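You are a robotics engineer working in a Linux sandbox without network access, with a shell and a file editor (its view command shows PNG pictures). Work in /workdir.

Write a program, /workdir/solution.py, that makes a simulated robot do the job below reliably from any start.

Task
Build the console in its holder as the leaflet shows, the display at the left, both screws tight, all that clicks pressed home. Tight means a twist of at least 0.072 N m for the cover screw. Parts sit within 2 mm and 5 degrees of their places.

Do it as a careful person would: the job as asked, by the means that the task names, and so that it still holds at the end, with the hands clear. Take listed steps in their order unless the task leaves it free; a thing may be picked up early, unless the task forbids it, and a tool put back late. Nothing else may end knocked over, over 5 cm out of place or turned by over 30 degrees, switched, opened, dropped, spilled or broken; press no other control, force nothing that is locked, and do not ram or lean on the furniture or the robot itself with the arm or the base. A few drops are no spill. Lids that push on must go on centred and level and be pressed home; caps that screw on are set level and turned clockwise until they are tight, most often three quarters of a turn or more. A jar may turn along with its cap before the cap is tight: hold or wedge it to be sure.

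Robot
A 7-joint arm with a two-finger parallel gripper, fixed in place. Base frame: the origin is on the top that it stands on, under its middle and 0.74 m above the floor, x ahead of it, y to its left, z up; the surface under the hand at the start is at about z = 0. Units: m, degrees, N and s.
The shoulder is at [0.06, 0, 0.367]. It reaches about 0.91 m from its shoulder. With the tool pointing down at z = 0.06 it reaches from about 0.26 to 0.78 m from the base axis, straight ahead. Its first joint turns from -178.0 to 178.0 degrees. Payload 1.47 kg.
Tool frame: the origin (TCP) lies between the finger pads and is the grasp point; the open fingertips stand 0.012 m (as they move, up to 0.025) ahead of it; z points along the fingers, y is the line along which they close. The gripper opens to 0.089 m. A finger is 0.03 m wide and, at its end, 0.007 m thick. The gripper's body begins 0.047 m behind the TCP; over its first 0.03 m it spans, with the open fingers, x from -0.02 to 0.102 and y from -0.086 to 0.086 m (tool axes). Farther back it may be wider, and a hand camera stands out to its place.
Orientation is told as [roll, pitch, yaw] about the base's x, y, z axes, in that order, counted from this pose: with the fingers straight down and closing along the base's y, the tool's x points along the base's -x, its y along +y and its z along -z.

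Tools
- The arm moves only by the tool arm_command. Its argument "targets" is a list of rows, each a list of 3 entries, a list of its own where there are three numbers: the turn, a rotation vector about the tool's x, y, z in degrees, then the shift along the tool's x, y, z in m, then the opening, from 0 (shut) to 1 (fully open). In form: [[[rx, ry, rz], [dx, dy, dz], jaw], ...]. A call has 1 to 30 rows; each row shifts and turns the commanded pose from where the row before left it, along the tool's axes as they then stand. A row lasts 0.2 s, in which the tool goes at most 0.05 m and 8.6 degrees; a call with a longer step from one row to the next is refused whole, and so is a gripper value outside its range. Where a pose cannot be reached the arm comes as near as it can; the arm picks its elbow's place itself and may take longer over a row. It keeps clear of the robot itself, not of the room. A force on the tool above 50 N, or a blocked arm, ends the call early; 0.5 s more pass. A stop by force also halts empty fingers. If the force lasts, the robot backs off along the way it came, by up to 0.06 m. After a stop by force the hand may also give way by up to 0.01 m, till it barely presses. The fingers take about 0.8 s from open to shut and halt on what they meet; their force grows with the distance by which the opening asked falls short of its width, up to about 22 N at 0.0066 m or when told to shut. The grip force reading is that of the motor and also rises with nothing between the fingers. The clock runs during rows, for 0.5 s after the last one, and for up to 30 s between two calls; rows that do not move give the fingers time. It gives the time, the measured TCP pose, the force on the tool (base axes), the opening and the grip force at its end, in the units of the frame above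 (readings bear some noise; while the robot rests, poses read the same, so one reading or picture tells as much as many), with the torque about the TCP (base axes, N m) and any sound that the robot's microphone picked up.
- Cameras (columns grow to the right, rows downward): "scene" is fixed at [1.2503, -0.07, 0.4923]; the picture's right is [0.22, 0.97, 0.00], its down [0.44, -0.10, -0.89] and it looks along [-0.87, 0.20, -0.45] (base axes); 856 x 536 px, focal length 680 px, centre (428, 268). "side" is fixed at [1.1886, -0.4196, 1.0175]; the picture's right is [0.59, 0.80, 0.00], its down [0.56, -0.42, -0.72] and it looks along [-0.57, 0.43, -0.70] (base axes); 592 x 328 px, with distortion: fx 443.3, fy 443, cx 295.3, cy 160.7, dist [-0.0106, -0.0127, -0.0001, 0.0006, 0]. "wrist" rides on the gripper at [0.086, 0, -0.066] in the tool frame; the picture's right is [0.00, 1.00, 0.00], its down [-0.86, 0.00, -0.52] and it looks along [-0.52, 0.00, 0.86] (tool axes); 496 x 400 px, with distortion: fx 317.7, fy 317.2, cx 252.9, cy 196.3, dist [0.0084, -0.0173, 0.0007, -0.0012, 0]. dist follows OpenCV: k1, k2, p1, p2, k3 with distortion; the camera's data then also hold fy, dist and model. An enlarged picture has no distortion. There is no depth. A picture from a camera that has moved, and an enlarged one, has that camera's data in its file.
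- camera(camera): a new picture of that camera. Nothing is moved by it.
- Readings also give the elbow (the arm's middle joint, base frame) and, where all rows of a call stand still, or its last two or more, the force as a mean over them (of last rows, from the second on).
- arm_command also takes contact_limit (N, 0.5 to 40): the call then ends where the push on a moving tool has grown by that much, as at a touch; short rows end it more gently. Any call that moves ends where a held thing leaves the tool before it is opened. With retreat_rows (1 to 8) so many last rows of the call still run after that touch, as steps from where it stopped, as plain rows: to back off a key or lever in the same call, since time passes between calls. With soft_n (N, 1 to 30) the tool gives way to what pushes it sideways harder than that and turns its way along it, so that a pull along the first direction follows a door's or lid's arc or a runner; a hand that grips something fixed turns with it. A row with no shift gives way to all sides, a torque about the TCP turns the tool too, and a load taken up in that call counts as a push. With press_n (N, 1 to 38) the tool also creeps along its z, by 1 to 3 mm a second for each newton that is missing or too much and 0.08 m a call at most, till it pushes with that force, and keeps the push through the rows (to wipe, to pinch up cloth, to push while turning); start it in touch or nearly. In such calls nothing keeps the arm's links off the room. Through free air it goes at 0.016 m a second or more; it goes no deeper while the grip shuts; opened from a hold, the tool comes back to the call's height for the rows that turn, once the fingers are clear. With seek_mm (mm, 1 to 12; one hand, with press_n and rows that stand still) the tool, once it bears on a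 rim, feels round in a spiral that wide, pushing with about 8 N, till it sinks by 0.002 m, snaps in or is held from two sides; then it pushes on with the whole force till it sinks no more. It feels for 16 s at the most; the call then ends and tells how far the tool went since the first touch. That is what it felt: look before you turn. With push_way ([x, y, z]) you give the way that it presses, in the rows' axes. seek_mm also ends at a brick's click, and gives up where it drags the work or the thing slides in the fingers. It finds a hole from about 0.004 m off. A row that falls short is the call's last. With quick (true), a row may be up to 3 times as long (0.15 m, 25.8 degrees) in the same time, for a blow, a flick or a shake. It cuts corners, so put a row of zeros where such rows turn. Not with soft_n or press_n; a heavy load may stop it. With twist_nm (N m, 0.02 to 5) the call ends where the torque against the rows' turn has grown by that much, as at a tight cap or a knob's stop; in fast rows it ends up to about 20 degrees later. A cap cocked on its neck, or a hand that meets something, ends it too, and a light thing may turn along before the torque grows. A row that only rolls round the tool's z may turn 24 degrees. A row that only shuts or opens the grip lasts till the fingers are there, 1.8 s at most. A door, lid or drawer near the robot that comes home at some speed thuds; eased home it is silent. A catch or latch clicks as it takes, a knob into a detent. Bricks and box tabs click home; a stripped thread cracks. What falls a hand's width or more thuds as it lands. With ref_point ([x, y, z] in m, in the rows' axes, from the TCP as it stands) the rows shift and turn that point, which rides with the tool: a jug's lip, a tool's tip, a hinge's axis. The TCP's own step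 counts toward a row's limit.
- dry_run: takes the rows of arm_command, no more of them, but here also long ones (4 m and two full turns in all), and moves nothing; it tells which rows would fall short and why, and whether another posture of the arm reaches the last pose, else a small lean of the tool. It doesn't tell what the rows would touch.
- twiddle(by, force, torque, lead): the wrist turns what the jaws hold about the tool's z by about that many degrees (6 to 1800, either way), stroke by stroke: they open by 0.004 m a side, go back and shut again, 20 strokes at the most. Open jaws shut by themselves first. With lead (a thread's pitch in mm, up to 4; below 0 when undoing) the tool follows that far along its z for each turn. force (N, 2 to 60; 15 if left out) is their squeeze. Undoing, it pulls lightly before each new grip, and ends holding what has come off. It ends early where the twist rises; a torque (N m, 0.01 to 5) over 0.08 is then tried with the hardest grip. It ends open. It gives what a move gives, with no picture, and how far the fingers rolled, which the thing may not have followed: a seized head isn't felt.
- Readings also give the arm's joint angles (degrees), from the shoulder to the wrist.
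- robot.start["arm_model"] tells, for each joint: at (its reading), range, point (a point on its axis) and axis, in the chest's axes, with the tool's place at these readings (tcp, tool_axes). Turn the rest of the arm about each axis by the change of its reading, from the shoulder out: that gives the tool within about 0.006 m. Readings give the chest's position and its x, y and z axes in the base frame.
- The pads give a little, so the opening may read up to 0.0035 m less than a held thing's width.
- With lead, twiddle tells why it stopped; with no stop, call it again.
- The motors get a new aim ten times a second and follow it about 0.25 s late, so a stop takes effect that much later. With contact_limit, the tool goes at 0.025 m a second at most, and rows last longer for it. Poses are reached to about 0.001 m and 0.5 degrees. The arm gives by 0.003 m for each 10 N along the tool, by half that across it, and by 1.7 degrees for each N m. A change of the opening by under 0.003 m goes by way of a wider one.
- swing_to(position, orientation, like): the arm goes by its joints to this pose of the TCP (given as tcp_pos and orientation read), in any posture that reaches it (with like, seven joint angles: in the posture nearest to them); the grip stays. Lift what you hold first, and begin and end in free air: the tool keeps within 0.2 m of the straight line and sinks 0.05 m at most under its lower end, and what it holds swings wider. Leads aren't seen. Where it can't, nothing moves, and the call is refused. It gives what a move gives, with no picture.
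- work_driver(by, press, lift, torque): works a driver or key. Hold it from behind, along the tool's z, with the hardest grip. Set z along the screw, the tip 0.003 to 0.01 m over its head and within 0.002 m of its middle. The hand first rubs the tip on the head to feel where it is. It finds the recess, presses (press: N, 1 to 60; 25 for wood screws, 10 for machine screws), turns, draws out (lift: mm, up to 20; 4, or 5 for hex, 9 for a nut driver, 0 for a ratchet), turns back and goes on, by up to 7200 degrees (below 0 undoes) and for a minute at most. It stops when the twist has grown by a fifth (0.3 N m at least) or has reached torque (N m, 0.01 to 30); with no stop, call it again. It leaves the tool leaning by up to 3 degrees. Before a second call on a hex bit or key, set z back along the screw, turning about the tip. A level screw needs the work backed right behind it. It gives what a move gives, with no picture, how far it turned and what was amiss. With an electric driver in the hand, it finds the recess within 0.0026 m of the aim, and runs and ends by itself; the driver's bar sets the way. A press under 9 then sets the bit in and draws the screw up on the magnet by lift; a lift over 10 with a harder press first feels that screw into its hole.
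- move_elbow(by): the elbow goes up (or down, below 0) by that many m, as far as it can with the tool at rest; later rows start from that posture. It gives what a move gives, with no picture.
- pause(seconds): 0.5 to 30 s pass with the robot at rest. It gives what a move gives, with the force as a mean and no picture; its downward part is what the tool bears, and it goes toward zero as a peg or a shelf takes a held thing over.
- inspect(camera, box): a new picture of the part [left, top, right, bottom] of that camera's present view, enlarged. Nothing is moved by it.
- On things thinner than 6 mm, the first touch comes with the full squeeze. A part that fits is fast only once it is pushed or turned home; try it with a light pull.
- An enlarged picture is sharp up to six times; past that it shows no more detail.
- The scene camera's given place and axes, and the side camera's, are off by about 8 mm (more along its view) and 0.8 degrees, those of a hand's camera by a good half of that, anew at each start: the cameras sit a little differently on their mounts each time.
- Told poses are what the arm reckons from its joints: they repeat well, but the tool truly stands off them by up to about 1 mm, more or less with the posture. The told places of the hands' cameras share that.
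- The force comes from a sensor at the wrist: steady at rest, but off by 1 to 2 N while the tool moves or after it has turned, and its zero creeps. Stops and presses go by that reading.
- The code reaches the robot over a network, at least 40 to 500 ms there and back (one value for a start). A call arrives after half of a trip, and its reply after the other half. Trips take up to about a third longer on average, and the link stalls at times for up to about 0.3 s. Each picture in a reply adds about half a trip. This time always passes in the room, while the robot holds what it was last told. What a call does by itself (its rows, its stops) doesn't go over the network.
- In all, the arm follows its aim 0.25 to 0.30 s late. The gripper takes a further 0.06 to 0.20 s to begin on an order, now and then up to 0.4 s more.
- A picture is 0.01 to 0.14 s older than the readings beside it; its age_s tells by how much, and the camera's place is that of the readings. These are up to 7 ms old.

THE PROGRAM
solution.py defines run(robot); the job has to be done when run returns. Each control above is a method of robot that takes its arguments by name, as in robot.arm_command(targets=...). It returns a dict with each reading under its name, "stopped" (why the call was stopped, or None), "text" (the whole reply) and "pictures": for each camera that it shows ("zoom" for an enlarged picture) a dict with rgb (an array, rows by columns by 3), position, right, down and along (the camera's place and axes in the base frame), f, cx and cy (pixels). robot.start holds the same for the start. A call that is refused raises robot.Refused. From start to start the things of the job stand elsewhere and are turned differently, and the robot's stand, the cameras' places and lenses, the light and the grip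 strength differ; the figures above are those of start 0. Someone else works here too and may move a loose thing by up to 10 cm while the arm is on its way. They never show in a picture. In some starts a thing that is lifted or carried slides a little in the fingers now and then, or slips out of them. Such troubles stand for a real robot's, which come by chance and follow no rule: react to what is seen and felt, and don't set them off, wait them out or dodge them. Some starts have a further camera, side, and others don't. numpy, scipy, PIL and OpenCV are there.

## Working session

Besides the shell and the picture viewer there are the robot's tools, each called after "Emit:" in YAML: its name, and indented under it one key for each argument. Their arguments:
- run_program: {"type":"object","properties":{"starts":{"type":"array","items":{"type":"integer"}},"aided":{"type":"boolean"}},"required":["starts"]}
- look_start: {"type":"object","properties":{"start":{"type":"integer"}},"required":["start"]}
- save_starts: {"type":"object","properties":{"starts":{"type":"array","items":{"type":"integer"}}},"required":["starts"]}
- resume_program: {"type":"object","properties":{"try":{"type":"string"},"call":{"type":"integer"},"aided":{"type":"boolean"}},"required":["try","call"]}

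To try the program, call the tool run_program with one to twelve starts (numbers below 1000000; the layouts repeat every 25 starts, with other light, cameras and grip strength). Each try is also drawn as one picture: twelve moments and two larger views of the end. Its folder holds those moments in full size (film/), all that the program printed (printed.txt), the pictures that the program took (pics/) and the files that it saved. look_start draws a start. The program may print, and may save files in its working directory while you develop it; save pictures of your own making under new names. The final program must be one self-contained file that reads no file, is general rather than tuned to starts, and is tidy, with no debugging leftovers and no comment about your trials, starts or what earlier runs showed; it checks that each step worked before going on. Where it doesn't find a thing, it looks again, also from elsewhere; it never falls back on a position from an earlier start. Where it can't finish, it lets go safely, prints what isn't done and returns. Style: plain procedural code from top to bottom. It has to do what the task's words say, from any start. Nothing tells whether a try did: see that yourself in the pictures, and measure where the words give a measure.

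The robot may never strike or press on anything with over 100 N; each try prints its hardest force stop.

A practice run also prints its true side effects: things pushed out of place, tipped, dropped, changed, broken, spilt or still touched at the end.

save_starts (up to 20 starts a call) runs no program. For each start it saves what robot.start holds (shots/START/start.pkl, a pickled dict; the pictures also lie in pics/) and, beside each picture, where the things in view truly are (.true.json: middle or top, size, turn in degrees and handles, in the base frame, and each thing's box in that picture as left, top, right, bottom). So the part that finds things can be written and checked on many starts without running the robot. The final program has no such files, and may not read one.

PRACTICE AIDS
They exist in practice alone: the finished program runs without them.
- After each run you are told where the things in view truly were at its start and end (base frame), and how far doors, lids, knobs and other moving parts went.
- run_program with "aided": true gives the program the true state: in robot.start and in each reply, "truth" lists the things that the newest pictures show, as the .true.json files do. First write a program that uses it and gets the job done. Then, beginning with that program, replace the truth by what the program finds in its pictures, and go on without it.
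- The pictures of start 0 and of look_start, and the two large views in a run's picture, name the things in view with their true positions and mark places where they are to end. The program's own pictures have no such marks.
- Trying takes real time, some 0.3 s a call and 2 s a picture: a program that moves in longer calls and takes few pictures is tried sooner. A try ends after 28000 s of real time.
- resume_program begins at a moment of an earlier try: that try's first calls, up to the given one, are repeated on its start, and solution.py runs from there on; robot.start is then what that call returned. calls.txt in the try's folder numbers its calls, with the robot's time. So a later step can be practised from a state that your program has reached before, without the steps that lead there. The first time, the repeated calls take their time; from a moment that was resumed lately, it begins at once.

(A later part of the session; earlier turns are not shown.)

```bash
cd /workdir; cat src/f_route.py src/g_find.py
```

```text
# ---------------------------------------------------------------- getting about

TABLE = [("solid", np.array([[0.0, 0.0, 1.0]]), np.zeros(1))]
CRUISING_HEIGHT = 70.0


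def box_points(low, high, gap):
    """Points all over the faces of a box."""
    axes = [np.linspace(a, b, int(abs(b - a) / gap) + 2) for a, b in zip(low, high)]
    points = np.stack(np.meshgrid(*axes), -1).reshape(-1, 3)
    return points[np.any((points == low) | (points == high), 1)]


HAND_BODY = np.concatenate([box_points(*box) for box in (
    ((-22, -55, -90), (36, 55, -45), 12), ((76, -15, -106), (115, 15, -64), 10), ((-57, -20, -125), (-30, 20, -82), 11),
    ((-40, -53, -180), (75, 53, -110), 27), ((-45, -45, -300), (45, 45, -210), 31))])


def hand_points(opening):
    tip, half = tip_reach(opening), opening / 2
    finger = np.concatenate([box_points((-13, half, tip - 1), (13, half + 7, tip), 5),
                             box_points((-16, half, tip - 40), (16, half + 7, tip - 3), 8),
                             box_points((-9, half + 12, tip - 30), (9, half + 13, tip - 10), 10),
                             box_points((-16, half + 13, -50), (20, half + 46, tip - 48), 13)])
    return np.concatenate([finger, finger * [1, -1, 1], HAND_BODY])


def moving_points(opening, name=None, held=None):
    """Points on the hand and on the part that it holds, in the tool's frame."""
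    if name is None:
        return hand_points(opening)
    long, wide, high = PARTS[name]["size"]
    box = box_points((-long / 2, -wide / 2, 0), (long / 2, wide / 2, high), 12)
    return np.r_[hand_points(opening), apply(held, box)]


def bulk(size):
    return solid_round(0, 0, 0, size[2], size[0] / 2) if size[0] == size[1] else solid_box(0, 0, 0, size[2], *size[:2])


def obstacles(rig, *skipped):
    parts = [(bulk(PARTS[name]["size"]), pose) for name, pose in rig["poses"].items() if name not in skipped]
    return [(TABLE, np.eye(4)), (STAND, np.eye(4))] + list(rig["fixtures"].values()) + parts


def gaps_to(things, points, poses):
    """The least gap to each of the things, as the points are taken to each of the poses."""
    points, least = np.concatenate([apply(pose, points) for pose in poses]).astype(np.float32).T, []
    for shape, pose in things:
        solids = [(normals.astype(np.float32), limits.astype(np.float32)) for _, normals, limits in placed(shape, pose)]
        least.append(min((normals @ points - limits[:, None]).max(0).min() for normals, limits in solids))
    return np.array(least)


def in_reach(pose, slack=0.0):
    """Whether the arm can put its wrist where this pose needs it, neither folded up nor stretched out."""
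    shoulder = apply(inverse(pose), SHOULDER)
    return 150 + slack < np.hypot(length(shoulder[:2]) - 76, shoulder[2] + 247) < 642 - slack


def arm_is_clear(rig, angles):
    joints = arm_at(rig, angles)[0]
    links = np.concatenate([np.linspace(joints[a], joints[b], 8) for a, b in ((2, 3), (3, 4), (4, 6))])
    return gaps_to([(TABLE + POLE, np.eye(4)), *rig["fixtures"].values()], links, [np.eye(4)]).min() > 70


def clear_postures(rig, goal):
    return [angles for angles in postures(rig, goal) if arm_is_clear(rig, angles)] if in_reach(goal) else []


def way_up(pose, points, things, height=CRUISING_HEIGHT):
    """Poses from this one up to the cruising height, if need be drawing away from what overhangs it."""
    rise = shift(z=max(0.0, height - apply(pose, points)[:, 2].min()))
    outward = pose[:2, 3] - SHOULDER[:2]
    outward = outward / length(outward) * (1 if length(outward) < 450 else -1)
    margins = np.minimum(5.0, gaps_to(things, points, [pose]) - 1)
    for distance in (0, 40, 80, 130, 180):
        away = shift(*distance * outward)
        for first in (0, 40, 5) if distance else (0,):
            lift = shift(z=min(first, rise[2, 3]))
            way = [pose] + [lift @ pose, lift @ away @ pose] * (first > 0) + [rise @ away @ pose]
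            if in_reach(way[-1]) and gaps_to(things, points, way[-1:]).min() > 14:
                if np.all(gaps_to(things, points, between(pose, way[1:], 12.0)) > margins):
                    return way
    return None


def swing_is_clear(rig, first, last, points, things):
    steps = np.linspace(first, last, int(np.abs((last - first) / [2, 2, 3, 3, 5, 5, 8]).max()) + 2)
    poses = [arm_at(rig, angles)[2] for angles in steps]
    return gaps_to(things, points, poses).min() > 12 and all(arm_is_clear(rig, angles) for angles in steps[2::4])


def swings_to(rig, last, points, things):
    """Postures by way of which the arm gets to the last one clear of all things, or None."""
    first = np.array(rig["reply"]["joint angles"], float)
    if swing_is_clear(rig, first, last, points, things):
        return [last]
    for rise, inward in ((50, 0), (60, 0.5), (120, 0), (120, 1), (220, 1), (300, 1)):
        stops = [first]
        for angles in (first, last):
            pose = arm_at(rig, angles)[2]
            arm = pose[:2, 3] - SHOULDER[:2]
            stops.append(posture(rig, shift(*inward * arm * (430 / length(arm) - 1), rise) @ pose, angles))
        stops = [angles for angles in stops if angles is not None] + [last]
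        if all(swing_is_clear(rig, a, b, points, things) for a, b in zip(stops, stops[1:])):
            return stops[1:]
    return None


def rise(rig):
    """Takes the hand up to the cruising height."""
    way = way_up(rig["aim"], moving_points(rig["width"], rig["holding"], rig["held"]), obstacles(rig, rig["holding"]))
    way = way or [rig["aim"], shift(z=20) @ rig["aim"] @ shift(z=-50)]
    if length((way[-1] - way[0])[:3, 3]) > 8:
        move(rig, way[1:], step=30.0, settle=0)


def travel(rig, goal):
    """Takes the hand and what it holds to a pose: up, across by the joints, and down. Tells whether it got there."""
    points, things = moving_points(rig["width"], rig["holding"], rig["held"]), obstacles(rig, rig["holding"])
    way = way_up(goal, points, things)
    for final in clear_postures(rig, goal) if way else ():
        rise(rig)
        above = posture(rig, way[-1], final)
        stops = None if above is None else swings_to(rig, above, points, things)
        if stops is None:
            continue
        try:
            for angles in stops:
                first = np.array(rig["reply"]["joint angles"])
                for part in np.linspace(first, angles, int(np.abs(angles - first)[:6].max() / 70) + 2)[1:]:
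                    if swing(rig, way[-1] if np.allclose(part, above) else arm_at(rig, part)[2], part):
                        return False
        except rig["robot"].Refused:
            continue
        return not move(rig, way[-2::-1], step=30.0, settle=1) and length((rig["tool"] - goal)[:3, 3]) < 4
    return False


# ---------------------------------------------------------------- finding the things

TABLE_TINT = np.array([0.88, 1.0, 0.87], np.float32)
FITS = 0.55
DOUBLES = {"safety tag": "red button", "red button": "safety tag"}

# Where the camera looks from: bearing from the holder's, distance from the shoulder, height, and the hand's lean.
OVERVIEWS = [(0, 530, 580, 33), (33, 530, 580, 24), (-33, 530, 580, 24)]
FURTHER_VIEWS = [(-30, 430, 340, 5), (25, 430, 340, 5), (60, 440, 480, 15), (25, 680, 480, 42), (-20, 680, 480, 42),
                 (-60, 440, 480, 15), (0, 560, 400, 12)]


def bearing_of(pose):
    return np.degrees(np.arctan2(pose[1, 3] - SHOULDER[1], pose[0, 3] - SHOULDER[0]))


def roll_of(tool):
    """How far the hand is rolled from having its camera on the side away from the robot."""
    return abs(wrap(yaw_of(tool) - bearing_of(tool)))


def vantage(bearing, distance, height, lean):
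    """The tool's pose that puts the camera there; with a lean of 31 degrees it looks straight down."""
    return upright(*SHOULDER[:2], height, bearing) @ upright(distance, 0, 0, 180) @ DOWN @ turn(y=lean) @ shift(-86, 0, 66)


def panorama(rig):
    """The hand camera's whole view, pieced together from nine enlarged pictures."""
    whole = look(rig)
    size, zoom = np.array(whole["rgb"].shape[1::-1]), 2.75
    rough = cv2.resize(whole["light"], None, fx=zoom, fy=zoom, interpolation=cv2.INTER_LINEAR)
    view = dict(whole, f=whole["f"] * zoom, centre=(whole["centre"] + 0.5) * zoom - 0.5)
    total, weights = 1e-4 * rough, np.full_like(rough, 1e-4)
    for corner in [(u, v) for u in (0, 0.32, 0.64) for v in (0, 0.32, 0.64)]:
        flat = (np.add(corner, [[0], [0.36]]) * size - whole["centre"]) / whole["f"]
        tile = look(rig, apply(whole["pose"], 100 * np.c_[flat, [1, 1]]))
        scale = view["f"] / tile["f"]
        onto = np.c_[np.diag(scale), view["centre"] - scale * tile["centre"]]
        rows, columns = (np.clip(np.minimum(np.arange(n), np.arange(n)[::-1]) - 2, 0, 40) for n in tile["rgb"].shape[:2])
        weight = cv2.warpAffine(np.outer(rows, columns).astype(np.float32), onto, rough.shape[1::-1])[..., None]
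        light = cv2.warpAffine(tile["light"], onto, rough.shape[1::-1], flags=cv2.INTER_CUBIC)
        gain = cv2.blur(rough * weight + 1, (151, 151)) / cv2.blur(light * weight + 1, (151, 151))
        total, weights = total + weight * light * gain, weights + weight
    light = np.clip(total / weights, 0, 255)
    return dict(view, light=light, rgb=light.astype(np.uint8))


def blue_frame(view):
    """The pose of the blue patch that has the size of the holder's rim, or None."""
    red, green, blue = cv2.split(view["light"])
    mask = ((blue > 1.4 * red + 10) & (blue > 1.2 * green)).astype(np.uint8)
    count, labels = cv2.connectedComponents(cv2.dilate(mask, np.ones((3, 3))))
    pose, least = None, 50.0
    for label in range(1, count):
        points = on_level(view, np.argwhere((labels == label) & (mask > 0))[:, ::-1], HOLDER_FLOOR + 3)
        middle, sides, angle = cv2.minAreaRect(points[:, :2].astype(np.float32))
        misfit = abs(max(sides) - 285) + abs(min(sides) - 68)
        if misfit < least and length(middle) < 900:
            pose, least = upright(*middle, HOLDER_FLOOR, angle + 90 * (sides[1] > sides[0])), misfit
    return pose


def find_leaflet(holder, views):
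    """The leaflet's pose and how well it fits. It stands beside the holder, facing it."""
    fits = []
    for view in views:
        for side in (holder, holder @ turn(z=180)):
            poses = [side @ upright(0, 270, -HOLDER_FLOOR, yaw) for yaw in np.arange(-7.5, 8, 1.5)]
            pose = search(LEAFLET, poses, view, (260, 70, 0), side, grain=4.0)[0]
            pose = search(LEAFLET, [pose @ turn(z=yaw) for yaw in np.arange(-1, 1.1, 0.5)], view, (8, 8, 0), grain=1.0)[0]
            fits.append(refine(LEAFLET, pose, views, (5, 5, 1, 0.5, 0.1, 2), reach=3))
    return max(fits, key=lambda fit: fit[1])


def colour_maps(rig, view):
    """How much each pixel looks like each kind of thing, with the light judged by the table's colour."""
    around = apply(rig["holder"], [(x, y, -HOLDER_FLOOR) for x in range(-400, 401, 8) for y in range(-160, 221, 8)])
    around = around[inside(view, pixels(view, around)) & ~hidden(around, view["pose"][:3, 3], view["hiders"])]
    smooth = cv2.GaussianBlur(view["light"], (0, 0), 1.2) + 3
    if len(around) > 600:
        colours = sample(smooth, pixels(view, around))
        greenness = colours[:, 1] / colours.sum(1)
        rig["table colour"] = np.median(colours[greenness > np.percentile(greenness, 35)], 0)
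    red, green, blue = cv2.split(smooth * (TABLE_TINT / rig["table colour"]))
    greenness = 2 * green / (red + blue) - 1
    tone = np.log(smooth + 20)
    tone -= cv2.GaussianBlur(tone, (0, 0), 3)
    edges = np.sqrt(sum(cv2.Sobel(tone, -1, u, 1 - u, scale=0.125) ** 2 for u in (0, 1)).sum(2))
    edges = cv2.GaussianBlur(edges, (0, 0), 1)
    plain = (greenness > 0.08) & (greenness < 0.25) & (np.abs(red - blue) < 0.15 * green) & (green > 0.3)
    edges /= np.percentile(edges, 30)
    maps = {"red": (red > 1.6 * green) & (red > 1.6 * blue), "yellow": (green > 1.5 * blue) & (red > 1.5 * blue),
            "green": (green > 1.35 * red) & (green > 1.15 * blue), "blue": (blue > 1.4 * red) & (blue > 1.15 * green),
            "grey": (greenness < 0.075) & (np.abs(red - blue) < 0.25 * green), "dark": (greenness < 0.11) & (green < 0.6),
            "handle": (greenness < 0.075) & (red > 0.95 * blue), "table": plain & (edges < 2.5),
            "busy": np.clip(edges / 5 - 0.5, 0, 1), "hazy": np.clip((0.15 - greenness) / 0.1, -0.5, 1) + 0.5 * (edges > 2.5)}
    return {colour: likeness.astype(np.float32) for colour, likeness in maps.items()}


def fill_outline(mask, view, points, value):
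    cv2.fillConvexPoly(mask, cv2.convexHull(np.round(pixels(view, points)).astype(np.int32)), value)


def open_table(rig, view):
    """A mask of where the view shows the table's top, less the fixtures. Widens what is known of the table's outline."""
    rows, columns = view["rgb"].shape[:2]
    grid = np.stack(np.meshgrid(np.arange(2, columns, 4), np.arange(2, rows, 4)), -1)
    points = on_level(view, grid, 0.5).reshape(-1, 3)
    fixtures = [(STAND, np.eye(4)), *rig["fixtures"].values()]
    shown = ~hidden(points, view["pose"][:3, 3], view["hiders"] + fixtures) & (length(points[:, :2] - SHOULDER[:2]) < 950)
    shown = shown.reshape(grid.shape[:2]).astype(np.uint8)
    bare = cv2.blur(sample(view["colours"]["table"], grid) * shown, (9, 9)) > 0.9
    count, labels, stats, _ = cv2.connectedComponentsWithStats(bare.astype(np.uint8))
    bare = cv2.dilate((bare & (stats[labels, cv2.CC_STAT_AREA] > 400)).astype(np.uint8), np.ones((9, 9)))
    known = np.r_[rig["table"], points[bare.ravel() > 0, :2]]
    rig["table"] = cv2.convexHull(known.astype(np.float32))[:, 0]
    return cv2.resize(cv2.erode(shown, np.ones((3, 3))), (columns, rows), interpolation=cv2.INTER_NEAREST)


def likely_places(view, likeness, size):
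    """Poses at which a patch of this size stands out from its surroundings, each with its score."""
    cell = max(1.0, size[1] / 13)
    rows, columns = likeness.shape
    span = np.clip(on_level(view, [(0, 0), (columns, 0), (0, rows), (columns, rows)], 0)[:, :2], -900, 1000)
    grid = np.stack(np.meshgrid(*[np.arange(low, high, cell) for low, high in zip(span.min(0), span.max(0))]), -1)
    uv = pixels(view, np.dstack([grid, np.full(grid.shape[:2], 0.6 * size[2])]))
    plan = sample(cv2.GaussianBlur(likeness, (0, 0), cell / 2), uv) * inside(view, uv)
    steps = np.arange(-int((size[0] / 2 + 20) / cell), int((size[0] / 2 + 20) / cell) + 1) * cell
    yaws, scores = np.arange(0, 180, 180 if size[0] == size[1] else 5 if size[0] > 150 else 10), []
    for yaw in np.radians(yaws):
        local = (steps + 1j * steps[:, None]) * np.exp(-1j * yaw)
        beyond = np.maximum(np.abs(local.real) - size[0] / 2, np.abs(local.imag) - size[1] / 2)
        patch, ring = beyond < -0.06 * size[1], (beyond > 5) & (beyond < 12)
        scores.append(cv2.filter2D(plan, -1, (patch / patch.sum() - ring / ring.sum()).astype(np.float32)))
    score, best, places = np.max(scores, 0), np.argmax(scores, 0), []
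    while len(places) < 5 and score.max() > 0.15:
        peak = np.unravel_index(score.argmax(), score.shape)
        places.append((score[peak], upright(*grid[peak], 0, yaws[best[peak]])))
        taken = cv2.boxPoints(((float(peak[1]), float(peak[0])), (1.2 * np.array(size[:2]) + 16) / cell, float(yaws[best[peak]])))
        cv2.fillConvexPoly(score, np.round(taken).astype(np.int32), 0)
    return places


def shown_share(view, name, pose):
    """The share of a part's top that the view takes in."""
    long, wide, high = PARTS[name]["size"]
    top = apply(pose, [(x, y, high) for x in np.linspace(-long / 2, long / 2, 9) for y in (-wide / 2, 0, wide / 2)])
    return np.mean(inside(view, pixels(view, top)) & ~hidden(top, view["pose"][:3, 3], view["hiders"]))


def match(name, guess, view, span, swivel, either_way=False):
    """Fits a part that stands level near a guess; gives its pose and the share of its outline that is met."""
    shape, size, period = (PARTS[name][key] for key in ("shape", "size", "period"))
    fits, grain = [], max(0.5, size[0] / 200)
    step = np.degrees(2.6 * grain / size[0])
    yaws = np.arange(-int(swivel / step), int(swivel / step) + 1) * step if period else [0]
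    for flip in (0, 180) if either_way and period == 360 else (0,):
        pose = search(shape, [guess @ turn(z=flip + yaw) for yaw in yaws], view, (*span, 0), guess, grain=grain)[0]
        fits.append(refine(shape, pose, [view], (3, 3, 0.01, 0.01, 0.01, 3 if period else 0.01), reach=2.4 * grain))
    return max(fits, key=lambda fit: fit[1])


def unaccounted(rig, view):
    """A mask of where the view shows the table and none of the known things."""
    mask = np.zeros_like(view["open"])
    rim = np.concatenate([np.linspace(a, b, 20) for a, b in zip(rig["table"], np.roll(rig["table"], 1, 0))])
    fill_outline(mask, view, np.c_[rim, 0 * rim[:, 0]], 1)
    for name, pose in rig["poses"].items():
        fill_outline(mask, view, corners(PARTS[name]["size"], pose, 2.5), 0)
    return mask * view["open"]


def credit(rig, view, name, pose, share):
    """How far a fit can be believed: less if it is cut off or was looked for there in vain, not if its double fits better."""
    if name in DOUBLES and share > FITS and match(DOUBLES[name], pose, view, (6, 6), 90)[1] > share:
        return 0.0
    misses = sum(other == PARTS[name]["size"] and length((pose - place)[:2, 3]) < 8 for other, place in rig["misses"])
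    return share * min(1, shown_share(view, name, pose) / (0.7 if name == "driver" else 0.9)) * 0.85 ** misses


def sightings(rig, views, name):
    """Fits of a part at the places where the views show something like it."""
    size, places, fits = PARTS[name]["size"], [], []
    for view in views:
        likeness = view["colours"][PARTS[name]["colour"]] * unaccounted(rig, view)
        places += [(*place, view) for place in likely_places(view, likeness, (100, 30, 28) if name == "driver" else size)]
    for _, guess, view in sorted(places, key=lambda place: -place[0])[:5 if size[0] > 100 else 8]:
        if name == "driver":
            fits += [(view, *match(name, guess @ turn(z=flip) @ shift(53), view, (22, 16), 12)) for flip in (0, 180)]
        else:
            swivel = 90 if size[0] < 30 else 3 + 800 / size[0]
            fits.append((view, *match(name, guess, view, 5 + np.array(size[:2]) / 7, swivel, either_way=True)))
    for x in (-17, 17) if name.endswith("screw") and "screw block" in rig["poses"] else ():
        hole = rig["poses"]["screw block"] @ shift(x, 0, 8)
        for view in views if all(length((pose - hole)[:2, 3]) > 6 for pose in rig["poses"].values()) else ():
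            if sample(view["colours"]["blue"], pixels(view, apply(hole, circle(0, 0, 17, 3)[0][1]))).mean() < 0.35:
                fits.append((view, *match(name, hole, view, (2.5, 2.5), 0)))
    return [(pose, credit(rig, view, name, pose, share)) for view, pose, share in fits]


def spot_parts(rig, views):
    """Enters the parts that these views show and whose places are not known."""
    for view in views:
        view["colours"] = colour_maps(rig, view)
        view["open"] = open_table(rig, view)
    for name in PARTS:
        if name not in rig["poses"]:
            pose, share = max(sightings(rig, views, name), key=lambda fit: fit[1], default=(None, 0.0))
            if share > FITS:
                rig["poses"][name] = pose


def view_from(rig, bearing, distance, height, lean):
    """A list with the panorama from that vantage; empty if the arm cannot get there."""
    if not travel(rig, vantage(bearing, distance, height, lean)):
        return []
    if rig["opening"] < WIDE_OPEN:
        set_fingers(rig, WIDE_OPEN)
    rig["finger views"] = rig["finger views"] or calibrate_mount(rig)
    return [panorama(rig)]


def holder_bearing(rig):
    glimpses = [blue_frame(make_view(picture)) for picture in rig["robot"].start["pictures"].values()]
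    for bearing in [bearing_of(pose) for pose in glimpses if pose is not None] + [0, 35, -35]:
        if abs(bearing) < 90 and travel(rig, vantage(bearing, *OVERVIEWS[0][1:])):
            pose = blue_frame(look(rig))
            if pose is not None:
                return bearing_of(pose)
    raise RuntimeError("the holder was not found")


def measure_holder(rig, overview):
    """Looks closely at both ends of the holder, which also settles how the camera sits on the hand."""
    views = [overview]
    for x, roll, back in ((-130, 0, 0), (130, 0, 50), (130, 70, 0), (-130, 70, 40)):
        above = [rig["holder"] @ upright(x, 0, 78, yaw) @ DOWN @ shift(-back) for yaw in (roll, roll + 180)]
        if travel(rig, min(above, key=roll_of)):
            views.append(look(rig, corners((30, 63, 6), rig["holder"] @ shift(x), 5)))
    rig["holder"], share = polish_mount(rig, rig["finger views"], views, rig["holder"])
    if share < 0.4:
        raise RuntimeError("the holder could not be measured")


def survey(rig):
    """Finds the holder, the leaflet that tells its left from its right, and the parts."""
    move(rig, [shift(z=70) @ rig["aim"]], settle=0)
    bearing = holder_bearing(rig)
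    views = [view for aside, *rest in OVERVIEWS for view in view_from(rig, bearing + aside, *rest)]
    views = [dict(view, pose=view["tool"] @ rig["mount"]) for view in views]
    fits = [(*refine(HOLDER, pose, [view], (5, 5, 0.5, 0.01, 0.01, 2), reach=2.5), view)
            for view, pose in zip(views, map(blue_frame, views)) if pose is not None]
    if not fits or not rig["finger views"]:
        raise RuntimeError("the hand camera gave no clear picture of the holder and the fingers")
    holder, _, overview = max(fits, key=lambda fit: fit[1])
    leaflet, share = find_leaflet(holder, views)
    if share < 0.45:
        raise RuntimeError("the leaflet was not found")
    rig["holder"] = holder if holder[:3, 0] @ leaflet[:3, 0] > 0 else holder @ turn(z=180)
    rig["fixtures"] = {"holder": (HOLDER_BULK, holder), "leaflet": (LEAFLET_BULK, leaflet), "wall": (WALL, leaflet)}
    measure_holder(rig, overview)
    spot_parts(rig, [dict(view, pose=view["tool"] @ rig["mount"]) for view in views])
    for aside, *rest in FURTHER_VIEWS:
        if len(rig["poses"]) < len(PARTS):
            spot_parts(rig, view_from(rig, bearing + aside, *rest))


def locate(rig, name):
    """Looks for a part whose place is not known: first where it was last seen, then all over the table."""
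    vantages = [(bearing_of(rig["holder"]) + aside, *rest) for aside, *rest in OVERVIEWS + FURTHER_VIEWS]
    if name in rig["last seen"]:
        distance = length(rig["last seen"][name][:2, 3] - SHOULDER[:2])
        eye = np.clip(distance + 60, 440, 680)
        vantages.insert(0, (bearing_of(rig["last seen"][name]), eye, 400, 31 + np.degrees(np.arctan2(distance - eye, 480))))
    for place in vantages:
        if name not in rig["poses"]:
            spot_parts(rig, view_from(rig, *place))
    if name not in rig["poses"]:
        raise RuntimeError(f"the {name} was not found")
```

```bash
cd /workdir; cat src/h_grip.py src/i_build.py
```

```text
# ---------------------------------------------------------------- taking things and setting them down

LEANS = (0, 15, -15, 24, -24, 32, -32, 40, 48, 56)
FINGER_ROOM = 9.0
STAND_OFF = 45.0


def room_for(rig, tool, points, things):
    """The gap that the hand keeps at this pose and on its last stretch there; below 0 if it does not fit."""
    if not in_reach(tool, 5) or not in_reach(tool @ shift(z=-STAND_OFF), 2):
        return -1.0
    near = [thing for thing in things[2:] if length(thing[1][:2, 3] - tool[:2, 3]) < 400 or thing[0] is WALL]
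    for poses in ([tool], [tool @ shift(z=-back) for back in (0, 12, 28, STAND_OFF)]):
        gaps = gaps_to(things[:2] + near, points, poses)
        room = min(gaps[1] - 8, gaps[2:].min() - 1.5) if gaps[0] > 0.4 else -1.0
        if room < 0:
            break
    return room


def attainable(rig, tool, points, things):
    return bool(clear_postures(rig, tool)) and way_up(tool @ shift(z=-STAND_OFF), points, things) is not None


def awkwardness(tool, room):
    return (roll_of(tool) / 140) ** 3 + tilt_of(tool @ DOWN) / 30 + 3 / (min(room, 10) + 1) + (not in_reach(tool, 15))


def workable(rig, name, options):
    """Of these (part's pose, grip, width, handicap), those that the hand can take, the easiest first."""
    things, rated = obstacles(rig, name), []
    hands = {width: hand_points(width + FINGER_ROOM) for width in {option[2] for option in options}}
    for pose, grip, width, handicap in options:
        room = room_for(rig, pose @ grip, hands[width], things)
        if room > 0:
            rated.append((handicap + awkwardness(pose @ grip, room), pose, grip, width))
    for _, pose, grip, width in sorted(rated, key=lambda entry: entry[0]):
        if attainable(rig, pose @ grip, hands[width], things):
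            yield pose, grip, width


def moving_grips(name, pose):
    """All grips that serve to move a part, upright or leaning."""
    options, own = [], [(bulk(PARTS[name]["size"]), np.eye(4))]
    for rank, (place, hand_turn, width, height) in enumerate(PARTS[name]["grips"]):
        for yaw in range(0, 360, 15) if hand_turn is None else (hand_turn, hand_turn + 180):
            grips = [grip_pose(place, yaw, width, height, lean) for lean in LEANS]
            options += [(pose, grip, width, 0.4 * rank) for grip in grips if gaps_to(own, HAND_BODY, [grip])[0] > 2]
    return options


def grip_pose(place, yaw, width, height, lean=0.0):
    """The tool's pose in a part's frame. A leaning hand takes the part with the low corners of its fingers."""
    inset = min(12.0, (1.2 + width / 12) / max(np.tan(np.radians(abs(lean))), 1e-6))
    side = 1 if lean >= 0 else -1
    corner = upright(place, 0, height + 3, yaw) @ DOWN @ shift(-side * inset)
    return corner @ turn(y=lean) @ shift(side * 12, 0, 3 - tip_reach(width))


def free_spots(rig, name, near):
    """Places on the table with nothing close by, within easy reach; the handiest first."""
    things, spots = obstacles(rig, name)[1:], []
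    for bearing in range(-90, 121, 6):
        for distance in range(290, 651, 45):
            spot = upright(*SHOULDER[:2], 0, bearing) @ shift(distance)
            if cv2.pointPolygonTest(rig["table"], tuple(spot[:2, 3]), True) > 45:
                room = gaps_to(things, [(0, 0, 3)], [spot]).min()
                cost = 0.3 * length((spot - near)[:2, 3]) + abs(distance - 470) - 3 * min(room, 90)
                spots += [(cost, spot)] * int(room > 36)
    return [spot for _, spot in sorted(spots, key=lambda entry: entry[0])]


def resting_places(rig, name, options_at):
    """Poses on the table in which a part lies free and can be taken with one of the wanted grips."""
    pose, things, size = rig["poses"][name], obstacles(rig, name)[1:], PARTS[name]["size"]
    for spot in free_spots(rig, name, pose)[:30]:
        for yaw in (0, 30, -30, 60, -60, 90, -90, 135, -135, 180):
            goal = spot @ turn(z=yaw_of(pose) - bearing_of(pose) + yaw)
            on_table = all(cv2.pointPolygonTest(rig["table"], tuple(point[:2]), True) > 25 for point in corners(size, goal))
            if on_table and gaps_to(things, part_points(name), [goal]).min() > 18:
                if next(workable(rig, name, options_at(goal)), None):
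                    yield goal


def plan_move(rig, name, goals):
    """A grip on the part where it lies, and the first of the goals at which that grip can set it down."""
    grips = [option for option, _ in zip(workable(rig, name, moving_grips(name, rig["poses"][name])), range(10))]
    for goal in goals if grips else ():
        for pose, grip, width in grips:
            if next(workable(rig, name, [(goal, grip, width, 0)]), None):
                return (pose, grip, width), goal
    raise RuntimeError(f"the hand has no room to move the {name}")


def forget(rig, name):
    rig["last seen"][name] = rig["poses"].pop(name)


def close_view(rig, name, pose, margin):
    return look(rig, corners(PARTS[name]["size"], pose, margin))


def approach(rig, name, pose, grip):
    """Brings the hand before a part and measures it from two sides. Gives its pose, or None if it is not as expected."""
    shape, period = PARTS[name]["shape"], PARTS[name]["period"]
    before = pose @ grip @ shift(z=-STAND_OFF)
    points, things = hand_points(rig["opening"]), obstacles(rig)
    asides = [before @ shift(x, 0, -25) for x in (-60, 50)]
    asides = [aside for aside in asides if in_reach(aside, 5) and gaps_to(things, points, between(before, [aside], 20)).min() > 8]
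    if not travel(rig, (asides + [before])[0]):
        return None
    views = [close_view(rig, name, pose, 14)]
    found, share = match(name, pose, views[0], (12, 12), 90 if name == "safety tag" else 6, either_way=True)
    if share > FITS - 0.1 and length(corners(PARTS[name]["size"], found) - corners(PARTS[name]["size"], pose)).max() < 7:
        move(rig, [found @ grip @ shift(z=-30)])
        views.append(close_view(rig, name, found, 4))
        found, share = refine(shape, found, views, (3, 3, 1, 0.01, 0.01, 3 if period else 0.01), reach=1.2)
        if share > FITS:
            return found
    rig["poses"][name] = found if share > FITS else pose
    if share <= FITS:
        rig["misses"].append((PARTS[name]["size"], pose))
        forget(rig, name)
    return None


def take(rig, name, pose, grip, width):
    """Picks a part up; tells whether the hand holds it."""
    rise(rig)
    set_fingers(rig, width + FINGER_ROOM)
    found = approach(rig, name, pose, grip)
    if found is None:
        return False
    rig["poses"][name] = shift(z=pose[2, 3] - found[2, 3]) @ found
    goal = shift(z=np.clip(found[2, 3] - pose[2, 3], -0.5, 1)) @ rig["poses"][name] @ grip
    touch(rig, goal)
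    if length((rig["tool"] - goal)[:3, 3]) < 3:
        set_fingers(rig, 0)
        if -3 < rig["width"] - width < 2.5:
            swivel = 1 if PARTS[name]["period"] else 0.01
            view = close_view(rig, name, found, 3)
            found = refine(PARTS[name]["shape"], found, [view], (1, 1, 0.01, 0.1, 0.1, swivel))[0]
            rig.update(holding=name, held=inverse(rig["tool"]) @ found, grip_width=rig["width"])
            return True
        set_fingers(rig, width + FINGER_ROOM)
    move(rig, [goal @ shift(z=-STAND_OFF)], step=15.0)
    forget(rig, name)
    return False


def still_held(rig):
    """Whether the fingers still have the part; if not, it has to be looked for."""
    if rig["holding"] and rig["width"] < rig["grip_width"] - 3:
        rig["poses"][rig["holding"]] = rig["tool"]
        forget(rig, rig["holding"])
        rig["holding"] = None
    return rig["holding"] is not None


def check_grip(rig, view):
    """Measures how the part now sits between the fingers, in case it has slid."""
    shape, tool = PARTS[rig["holding"]]["shape"], rig["tool"]
    pads = tool @ shift(z=tip_reach(rig["width"]) - 5)
    pose, share = refine(shape, tool @ rig["held"], [view], (0.2, 0.5, 0.2, 0.3, 0.4, 0.5), pads)
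    if share < 0.8:
        tilts = np.arange(-16, 17) * min(1.5, 100 / PARTS[rig["holding"]]["size"][0])
        slid = search(shape, [pads @ turn(y=tilt) @ inverse(pads) @ pose for tilt in tilts], view, (9, 0, 7), pads)[0]
        slid, better = refine(shape, slid, [view], (2, 0.5, 2, 0.3, 3, 0.5), pads)
        pose = slid if better > max(FITS, share + 0.12) else pose
    rig["held"] = inverse(tool) @ pose


def release(rig, pose, room=FINGER_ROOM):
    """Opens the fingers and draws them back from the part, which now has this pose."""
    rig["poses"][rig["holding"]] = pose
    rig["holding"], away = None, rig["aim"] @ shift(z=-STAND_OFF)
    set_fingers(rig, rig["width"] + room)
    if move(rig, [away], step=15.0, settle=1):
        swing(rig, away)


def lower(rig, goal):
    """Lowers what the hand holds in small steps till the table bears it."""
    move(rig, [shift(z=3) @ goal], step=5.0)
    tare = force(rig)[2]
    for height in np.arange(1.8, -3, -0.6):
        move(rig, [shift(z=height) @ goal], settle=1)
        if force(rig)[2] > tare + 0.6:
            break


def relocate(rig, name, goals):
    """Moves a part to one of these poses on the table; tells whether it got there."""
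    option, goal = plan_move(rig, name, goals)
    if not take(rig, name, *option):
        return False
    return set_down(rig, goal)


def carry(rig, goal):
    """Takes the held part to a pose; tells whether it is still held."""
    for _ in range(3):
        arrived = travel(rig, goal @ inverse(rig["held"]))
        if not still_held(rig) or arrived:
            return still_held(rig)
    raise RuntimeError(f"the arm found no way to carry the {rig['holding']}")


def set_down(rig, goal):
    if not carry(rig, shift(z=18) @ goal):
        return False
    check_grip(rig, close_view(rig, rig["holding"], rig["tool"] @ rig["held"], 8))
    lower(rig, goal @ inverse(rig["held"]))
    release(rig, goal)
    return True


# ---------------------------------------------------------------- fitting the parts

# For each part: what it goes onto, from how high, the push in newtons, whether it clicks, and
# how far along the console the hand keeps from its middle to stay clear of its neighbours.
FITTING = {
    "shell": ("holder", 22, 12, False, 0),
    "display board": ("shell", 24, 12, False, 0),
    "key board": ("shell", 24, 12, False, 0),
    "beeper": ("shell", 28, 10, True, -4),
    "green button": ("key board", 26, 13, True, 0),
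    "yellow button": ("key board", 26, 13, True, 0),
    "red button": ("key board", 26, 13, True, 0),
    "cover": ("shell", 40, 12, False, 0),
    "left screw": ("cover", 22, 4, False, 0),
    "right screw": ("cover", 22, 4, False, 9),
    "window": ("cover", 22, 12, True, 0),
    "knob": ("cover", 22, 12, True, 0),
    "safety tag": ("cover", 22, 12, True, 0),
}
NUDGES = [(0, 0), (0, 0), (0.7, 0), (-0.7, 0), (0, 0.6), (0, -0.6)]


def seat_of(rig, name):
    base = FITTING[name][0]
    if base == "holder":
        return rig["holder"]
    return rig["poses"][base] @ shift(*np.subtract(PARTS[name]["seat"], PARTS[base]["seat"]))


def fitting_grips(rig, name, pose):
    """The upright grips with which a part that lies so can be put in its seat."""
    place, _, width, height = PARTS[name]["grips"][0]
    options = []
    for yaw in (0, 180):
        grip = grip_pose(place + FITTING[name][4], yaw, width, height)
        tool = seat_of(rig, name) @ grip
        if roll_of(tool) < 165 and gaps_to([(STAND, np.eye(4))], HAND_BODY, [tool])[0] > 15:
            options += [(pose @ turn(z=spin), grip, width, (roll_of(tool) / 140) ** 3)
                        for spin in range(0, 360, PARTS[name]["period"] or 15)]
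    return options


def built_shapes(rig, *skipped):
    return [(HOLDER, rig["holder"])] + [(PARTS[name]["shape"], rig["poses"][name]) for name in rig["built"] if name not in skipped]


def measure_built(rig, name, view, near, hiders=()):
    """Measures the holder or a fitted part anew, as the hand camera sees it from here."""
    places, shape = (rig, HOLDER) if name == "holder" else (rig["poses"], PARTS[name]["shape"])
    others = built_shapes(rig, name)[name == "holder":] + list(hiders)
    pose, share = refine(shape, places[name], [view], (0.7, 0.7, 0.01, 0.01, 0.01, 0.1), near, 1.0, others)
    if share > FITS:
        places[name] = pose


def offer(rig, name, nudge):
    """Lines the held part up over its seat and pushes it in. Gives how far it stands proud, and whether it clicked."""
    base, height, wanted = FITTING[name][:3]
    size, seat = PARTS[name]["size"], seat_of(rig, name)
    view = look(rig, np.r_[corners(size, seat, 12), corners(size, shift(z=height) @ seat, 3)])
    check_grip(rig, view)
    measure_built(rig, base, view, seat, [(PARTS[name]["shape"], rig["tool"] @ rig["held"])])
    goal = seat_of(rig, name) @ shift(*nudge) @ inverse(rig["held"])
    move(rig, [shift(z=height - 4) @ goal], settle=1)
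    reached, clicked = push(rig, shift(z=-5) @ goal, wanted)
    return reached - goal[2, 3], clicked


def press_home(rig, name):
    """Presses on a part's top with the shut fingers; tells whether it is home."""
    top = seat_of(rig, name) @ shift(z=PARTS[name]["size"][2] + tip_reach(0))
    goal = min((top @ turn(z=yaw) @ DOWN for yaw in (90, -90)), key=roll_of)
    set_fingers(rig, 0)
    if not travel(rig, shift(z=12) @ goal):
        return False
    reached, clicked = push(rig, shift(z=-5) @ goal, 22)
    move(rig, [shift(z=STAND_OFF) @ goal], step=15.0)
    return clicked or abs(reached - goal[2, 3]) < 1.0


def looks_seated(rig, name):
    """Measures the part that was just let go, from two sides; tells whether it lies in its seat."""
    seat, period = seat_of(rig, name), PARTS[name]["period"]
    views = [close_view(rig, name, seat, 8)]
    asides = [rig["aim"] @ shift(x, 0, -10) for x in (-60, 50)]
    for aside in [aside for aside in asides if in_reach(aside, 10)][:1]:
        move(rig, [aside])
        views.append(close_view(rig, name, seat, 8))
    spread = 1, 1, 2, 0.01, 0.01, 1 if period else 0.01
    pose, share = refine(PARTS[name]["shape"], rig["poses"][name], views, spread, others=built_shapes(rig, name))
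    rig["poses"][name] = pose
    return share > FITS - 0.1 and length((pose - seat)[:3, 3]) < 1.8


def put_in(rig, name):
    """Puts the held part in its seat; tells whether it sits there."""
    _, height, _, clicks, _ = FITTING[name]
    if not carry(rig, shift(z=height) @ seat_of(rig, name)):
        return False
    for nudge in NUDGES:
        proud, clicked = offer(rig, name, nudge)
        if clicked or proud < (2.5 if clicks else 1.0):
            release(rig, shift(z=0 if clicks else proud) @ seat_of(rig, name), 5)
            return clicked or (press_home(rig, name) if clicks else looks_seated(rig, name))
        above = shift(z=height) @ seat_of(rig, name) @ inverse(rig["held"])
        move(rig, [above], step=8.0)
        if not still_held(rig):
            return False
        swing(rig, above)
    put_aside(rig)
    return False


def put_aside(rig):
    """Sets the held part down on a free spot of the table."""
    name, pose = rig["holding"], rig["tool"] @ rig["held"]
    goals = [spot @ turn(z=yaw_of(pose) - bearing_of(pose)) for spot in free_spots(rig, name, pose)]
    goals = [goal for goal in goals if gaps_to(obstacles(rig, name)[1:], part_points(name), [goal]).min() > 10]
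    options = [(goal, inverse(rig["held"]), rig["width"], 0.1 * rank) for rank, goal in enumerate(goals[:20])]
    set_down(rig, next(workable(rig, name, options), [rig["poses"][name]])[0])


def fetch(rig, name, options_at):
    """Takes a part with one of the wanted grips, moving it to a free spot first if it lies too far or too close for them."""
    for _ in range(8):
        locate(rig, name)
        option = next(workable(rig, name, options_at(rig["poses"][name])), None)
        if option is None:
            relocate(rig, name, resting_places(rig, name, options_at))
        elif take(rig, name, *option):
            return
    raise RuntimeError(f"the {name} could not be picked up")


def fit_part(rig, name):
    for _ in range(4):
        fetch(rig, name, lambda pose: fitting_grips(rig, name, pose))
        if put_in(rig, name):
            rig["built"].append(name)
            return
    raise RuntimeError(f"the {name} would not go into its seat")
```

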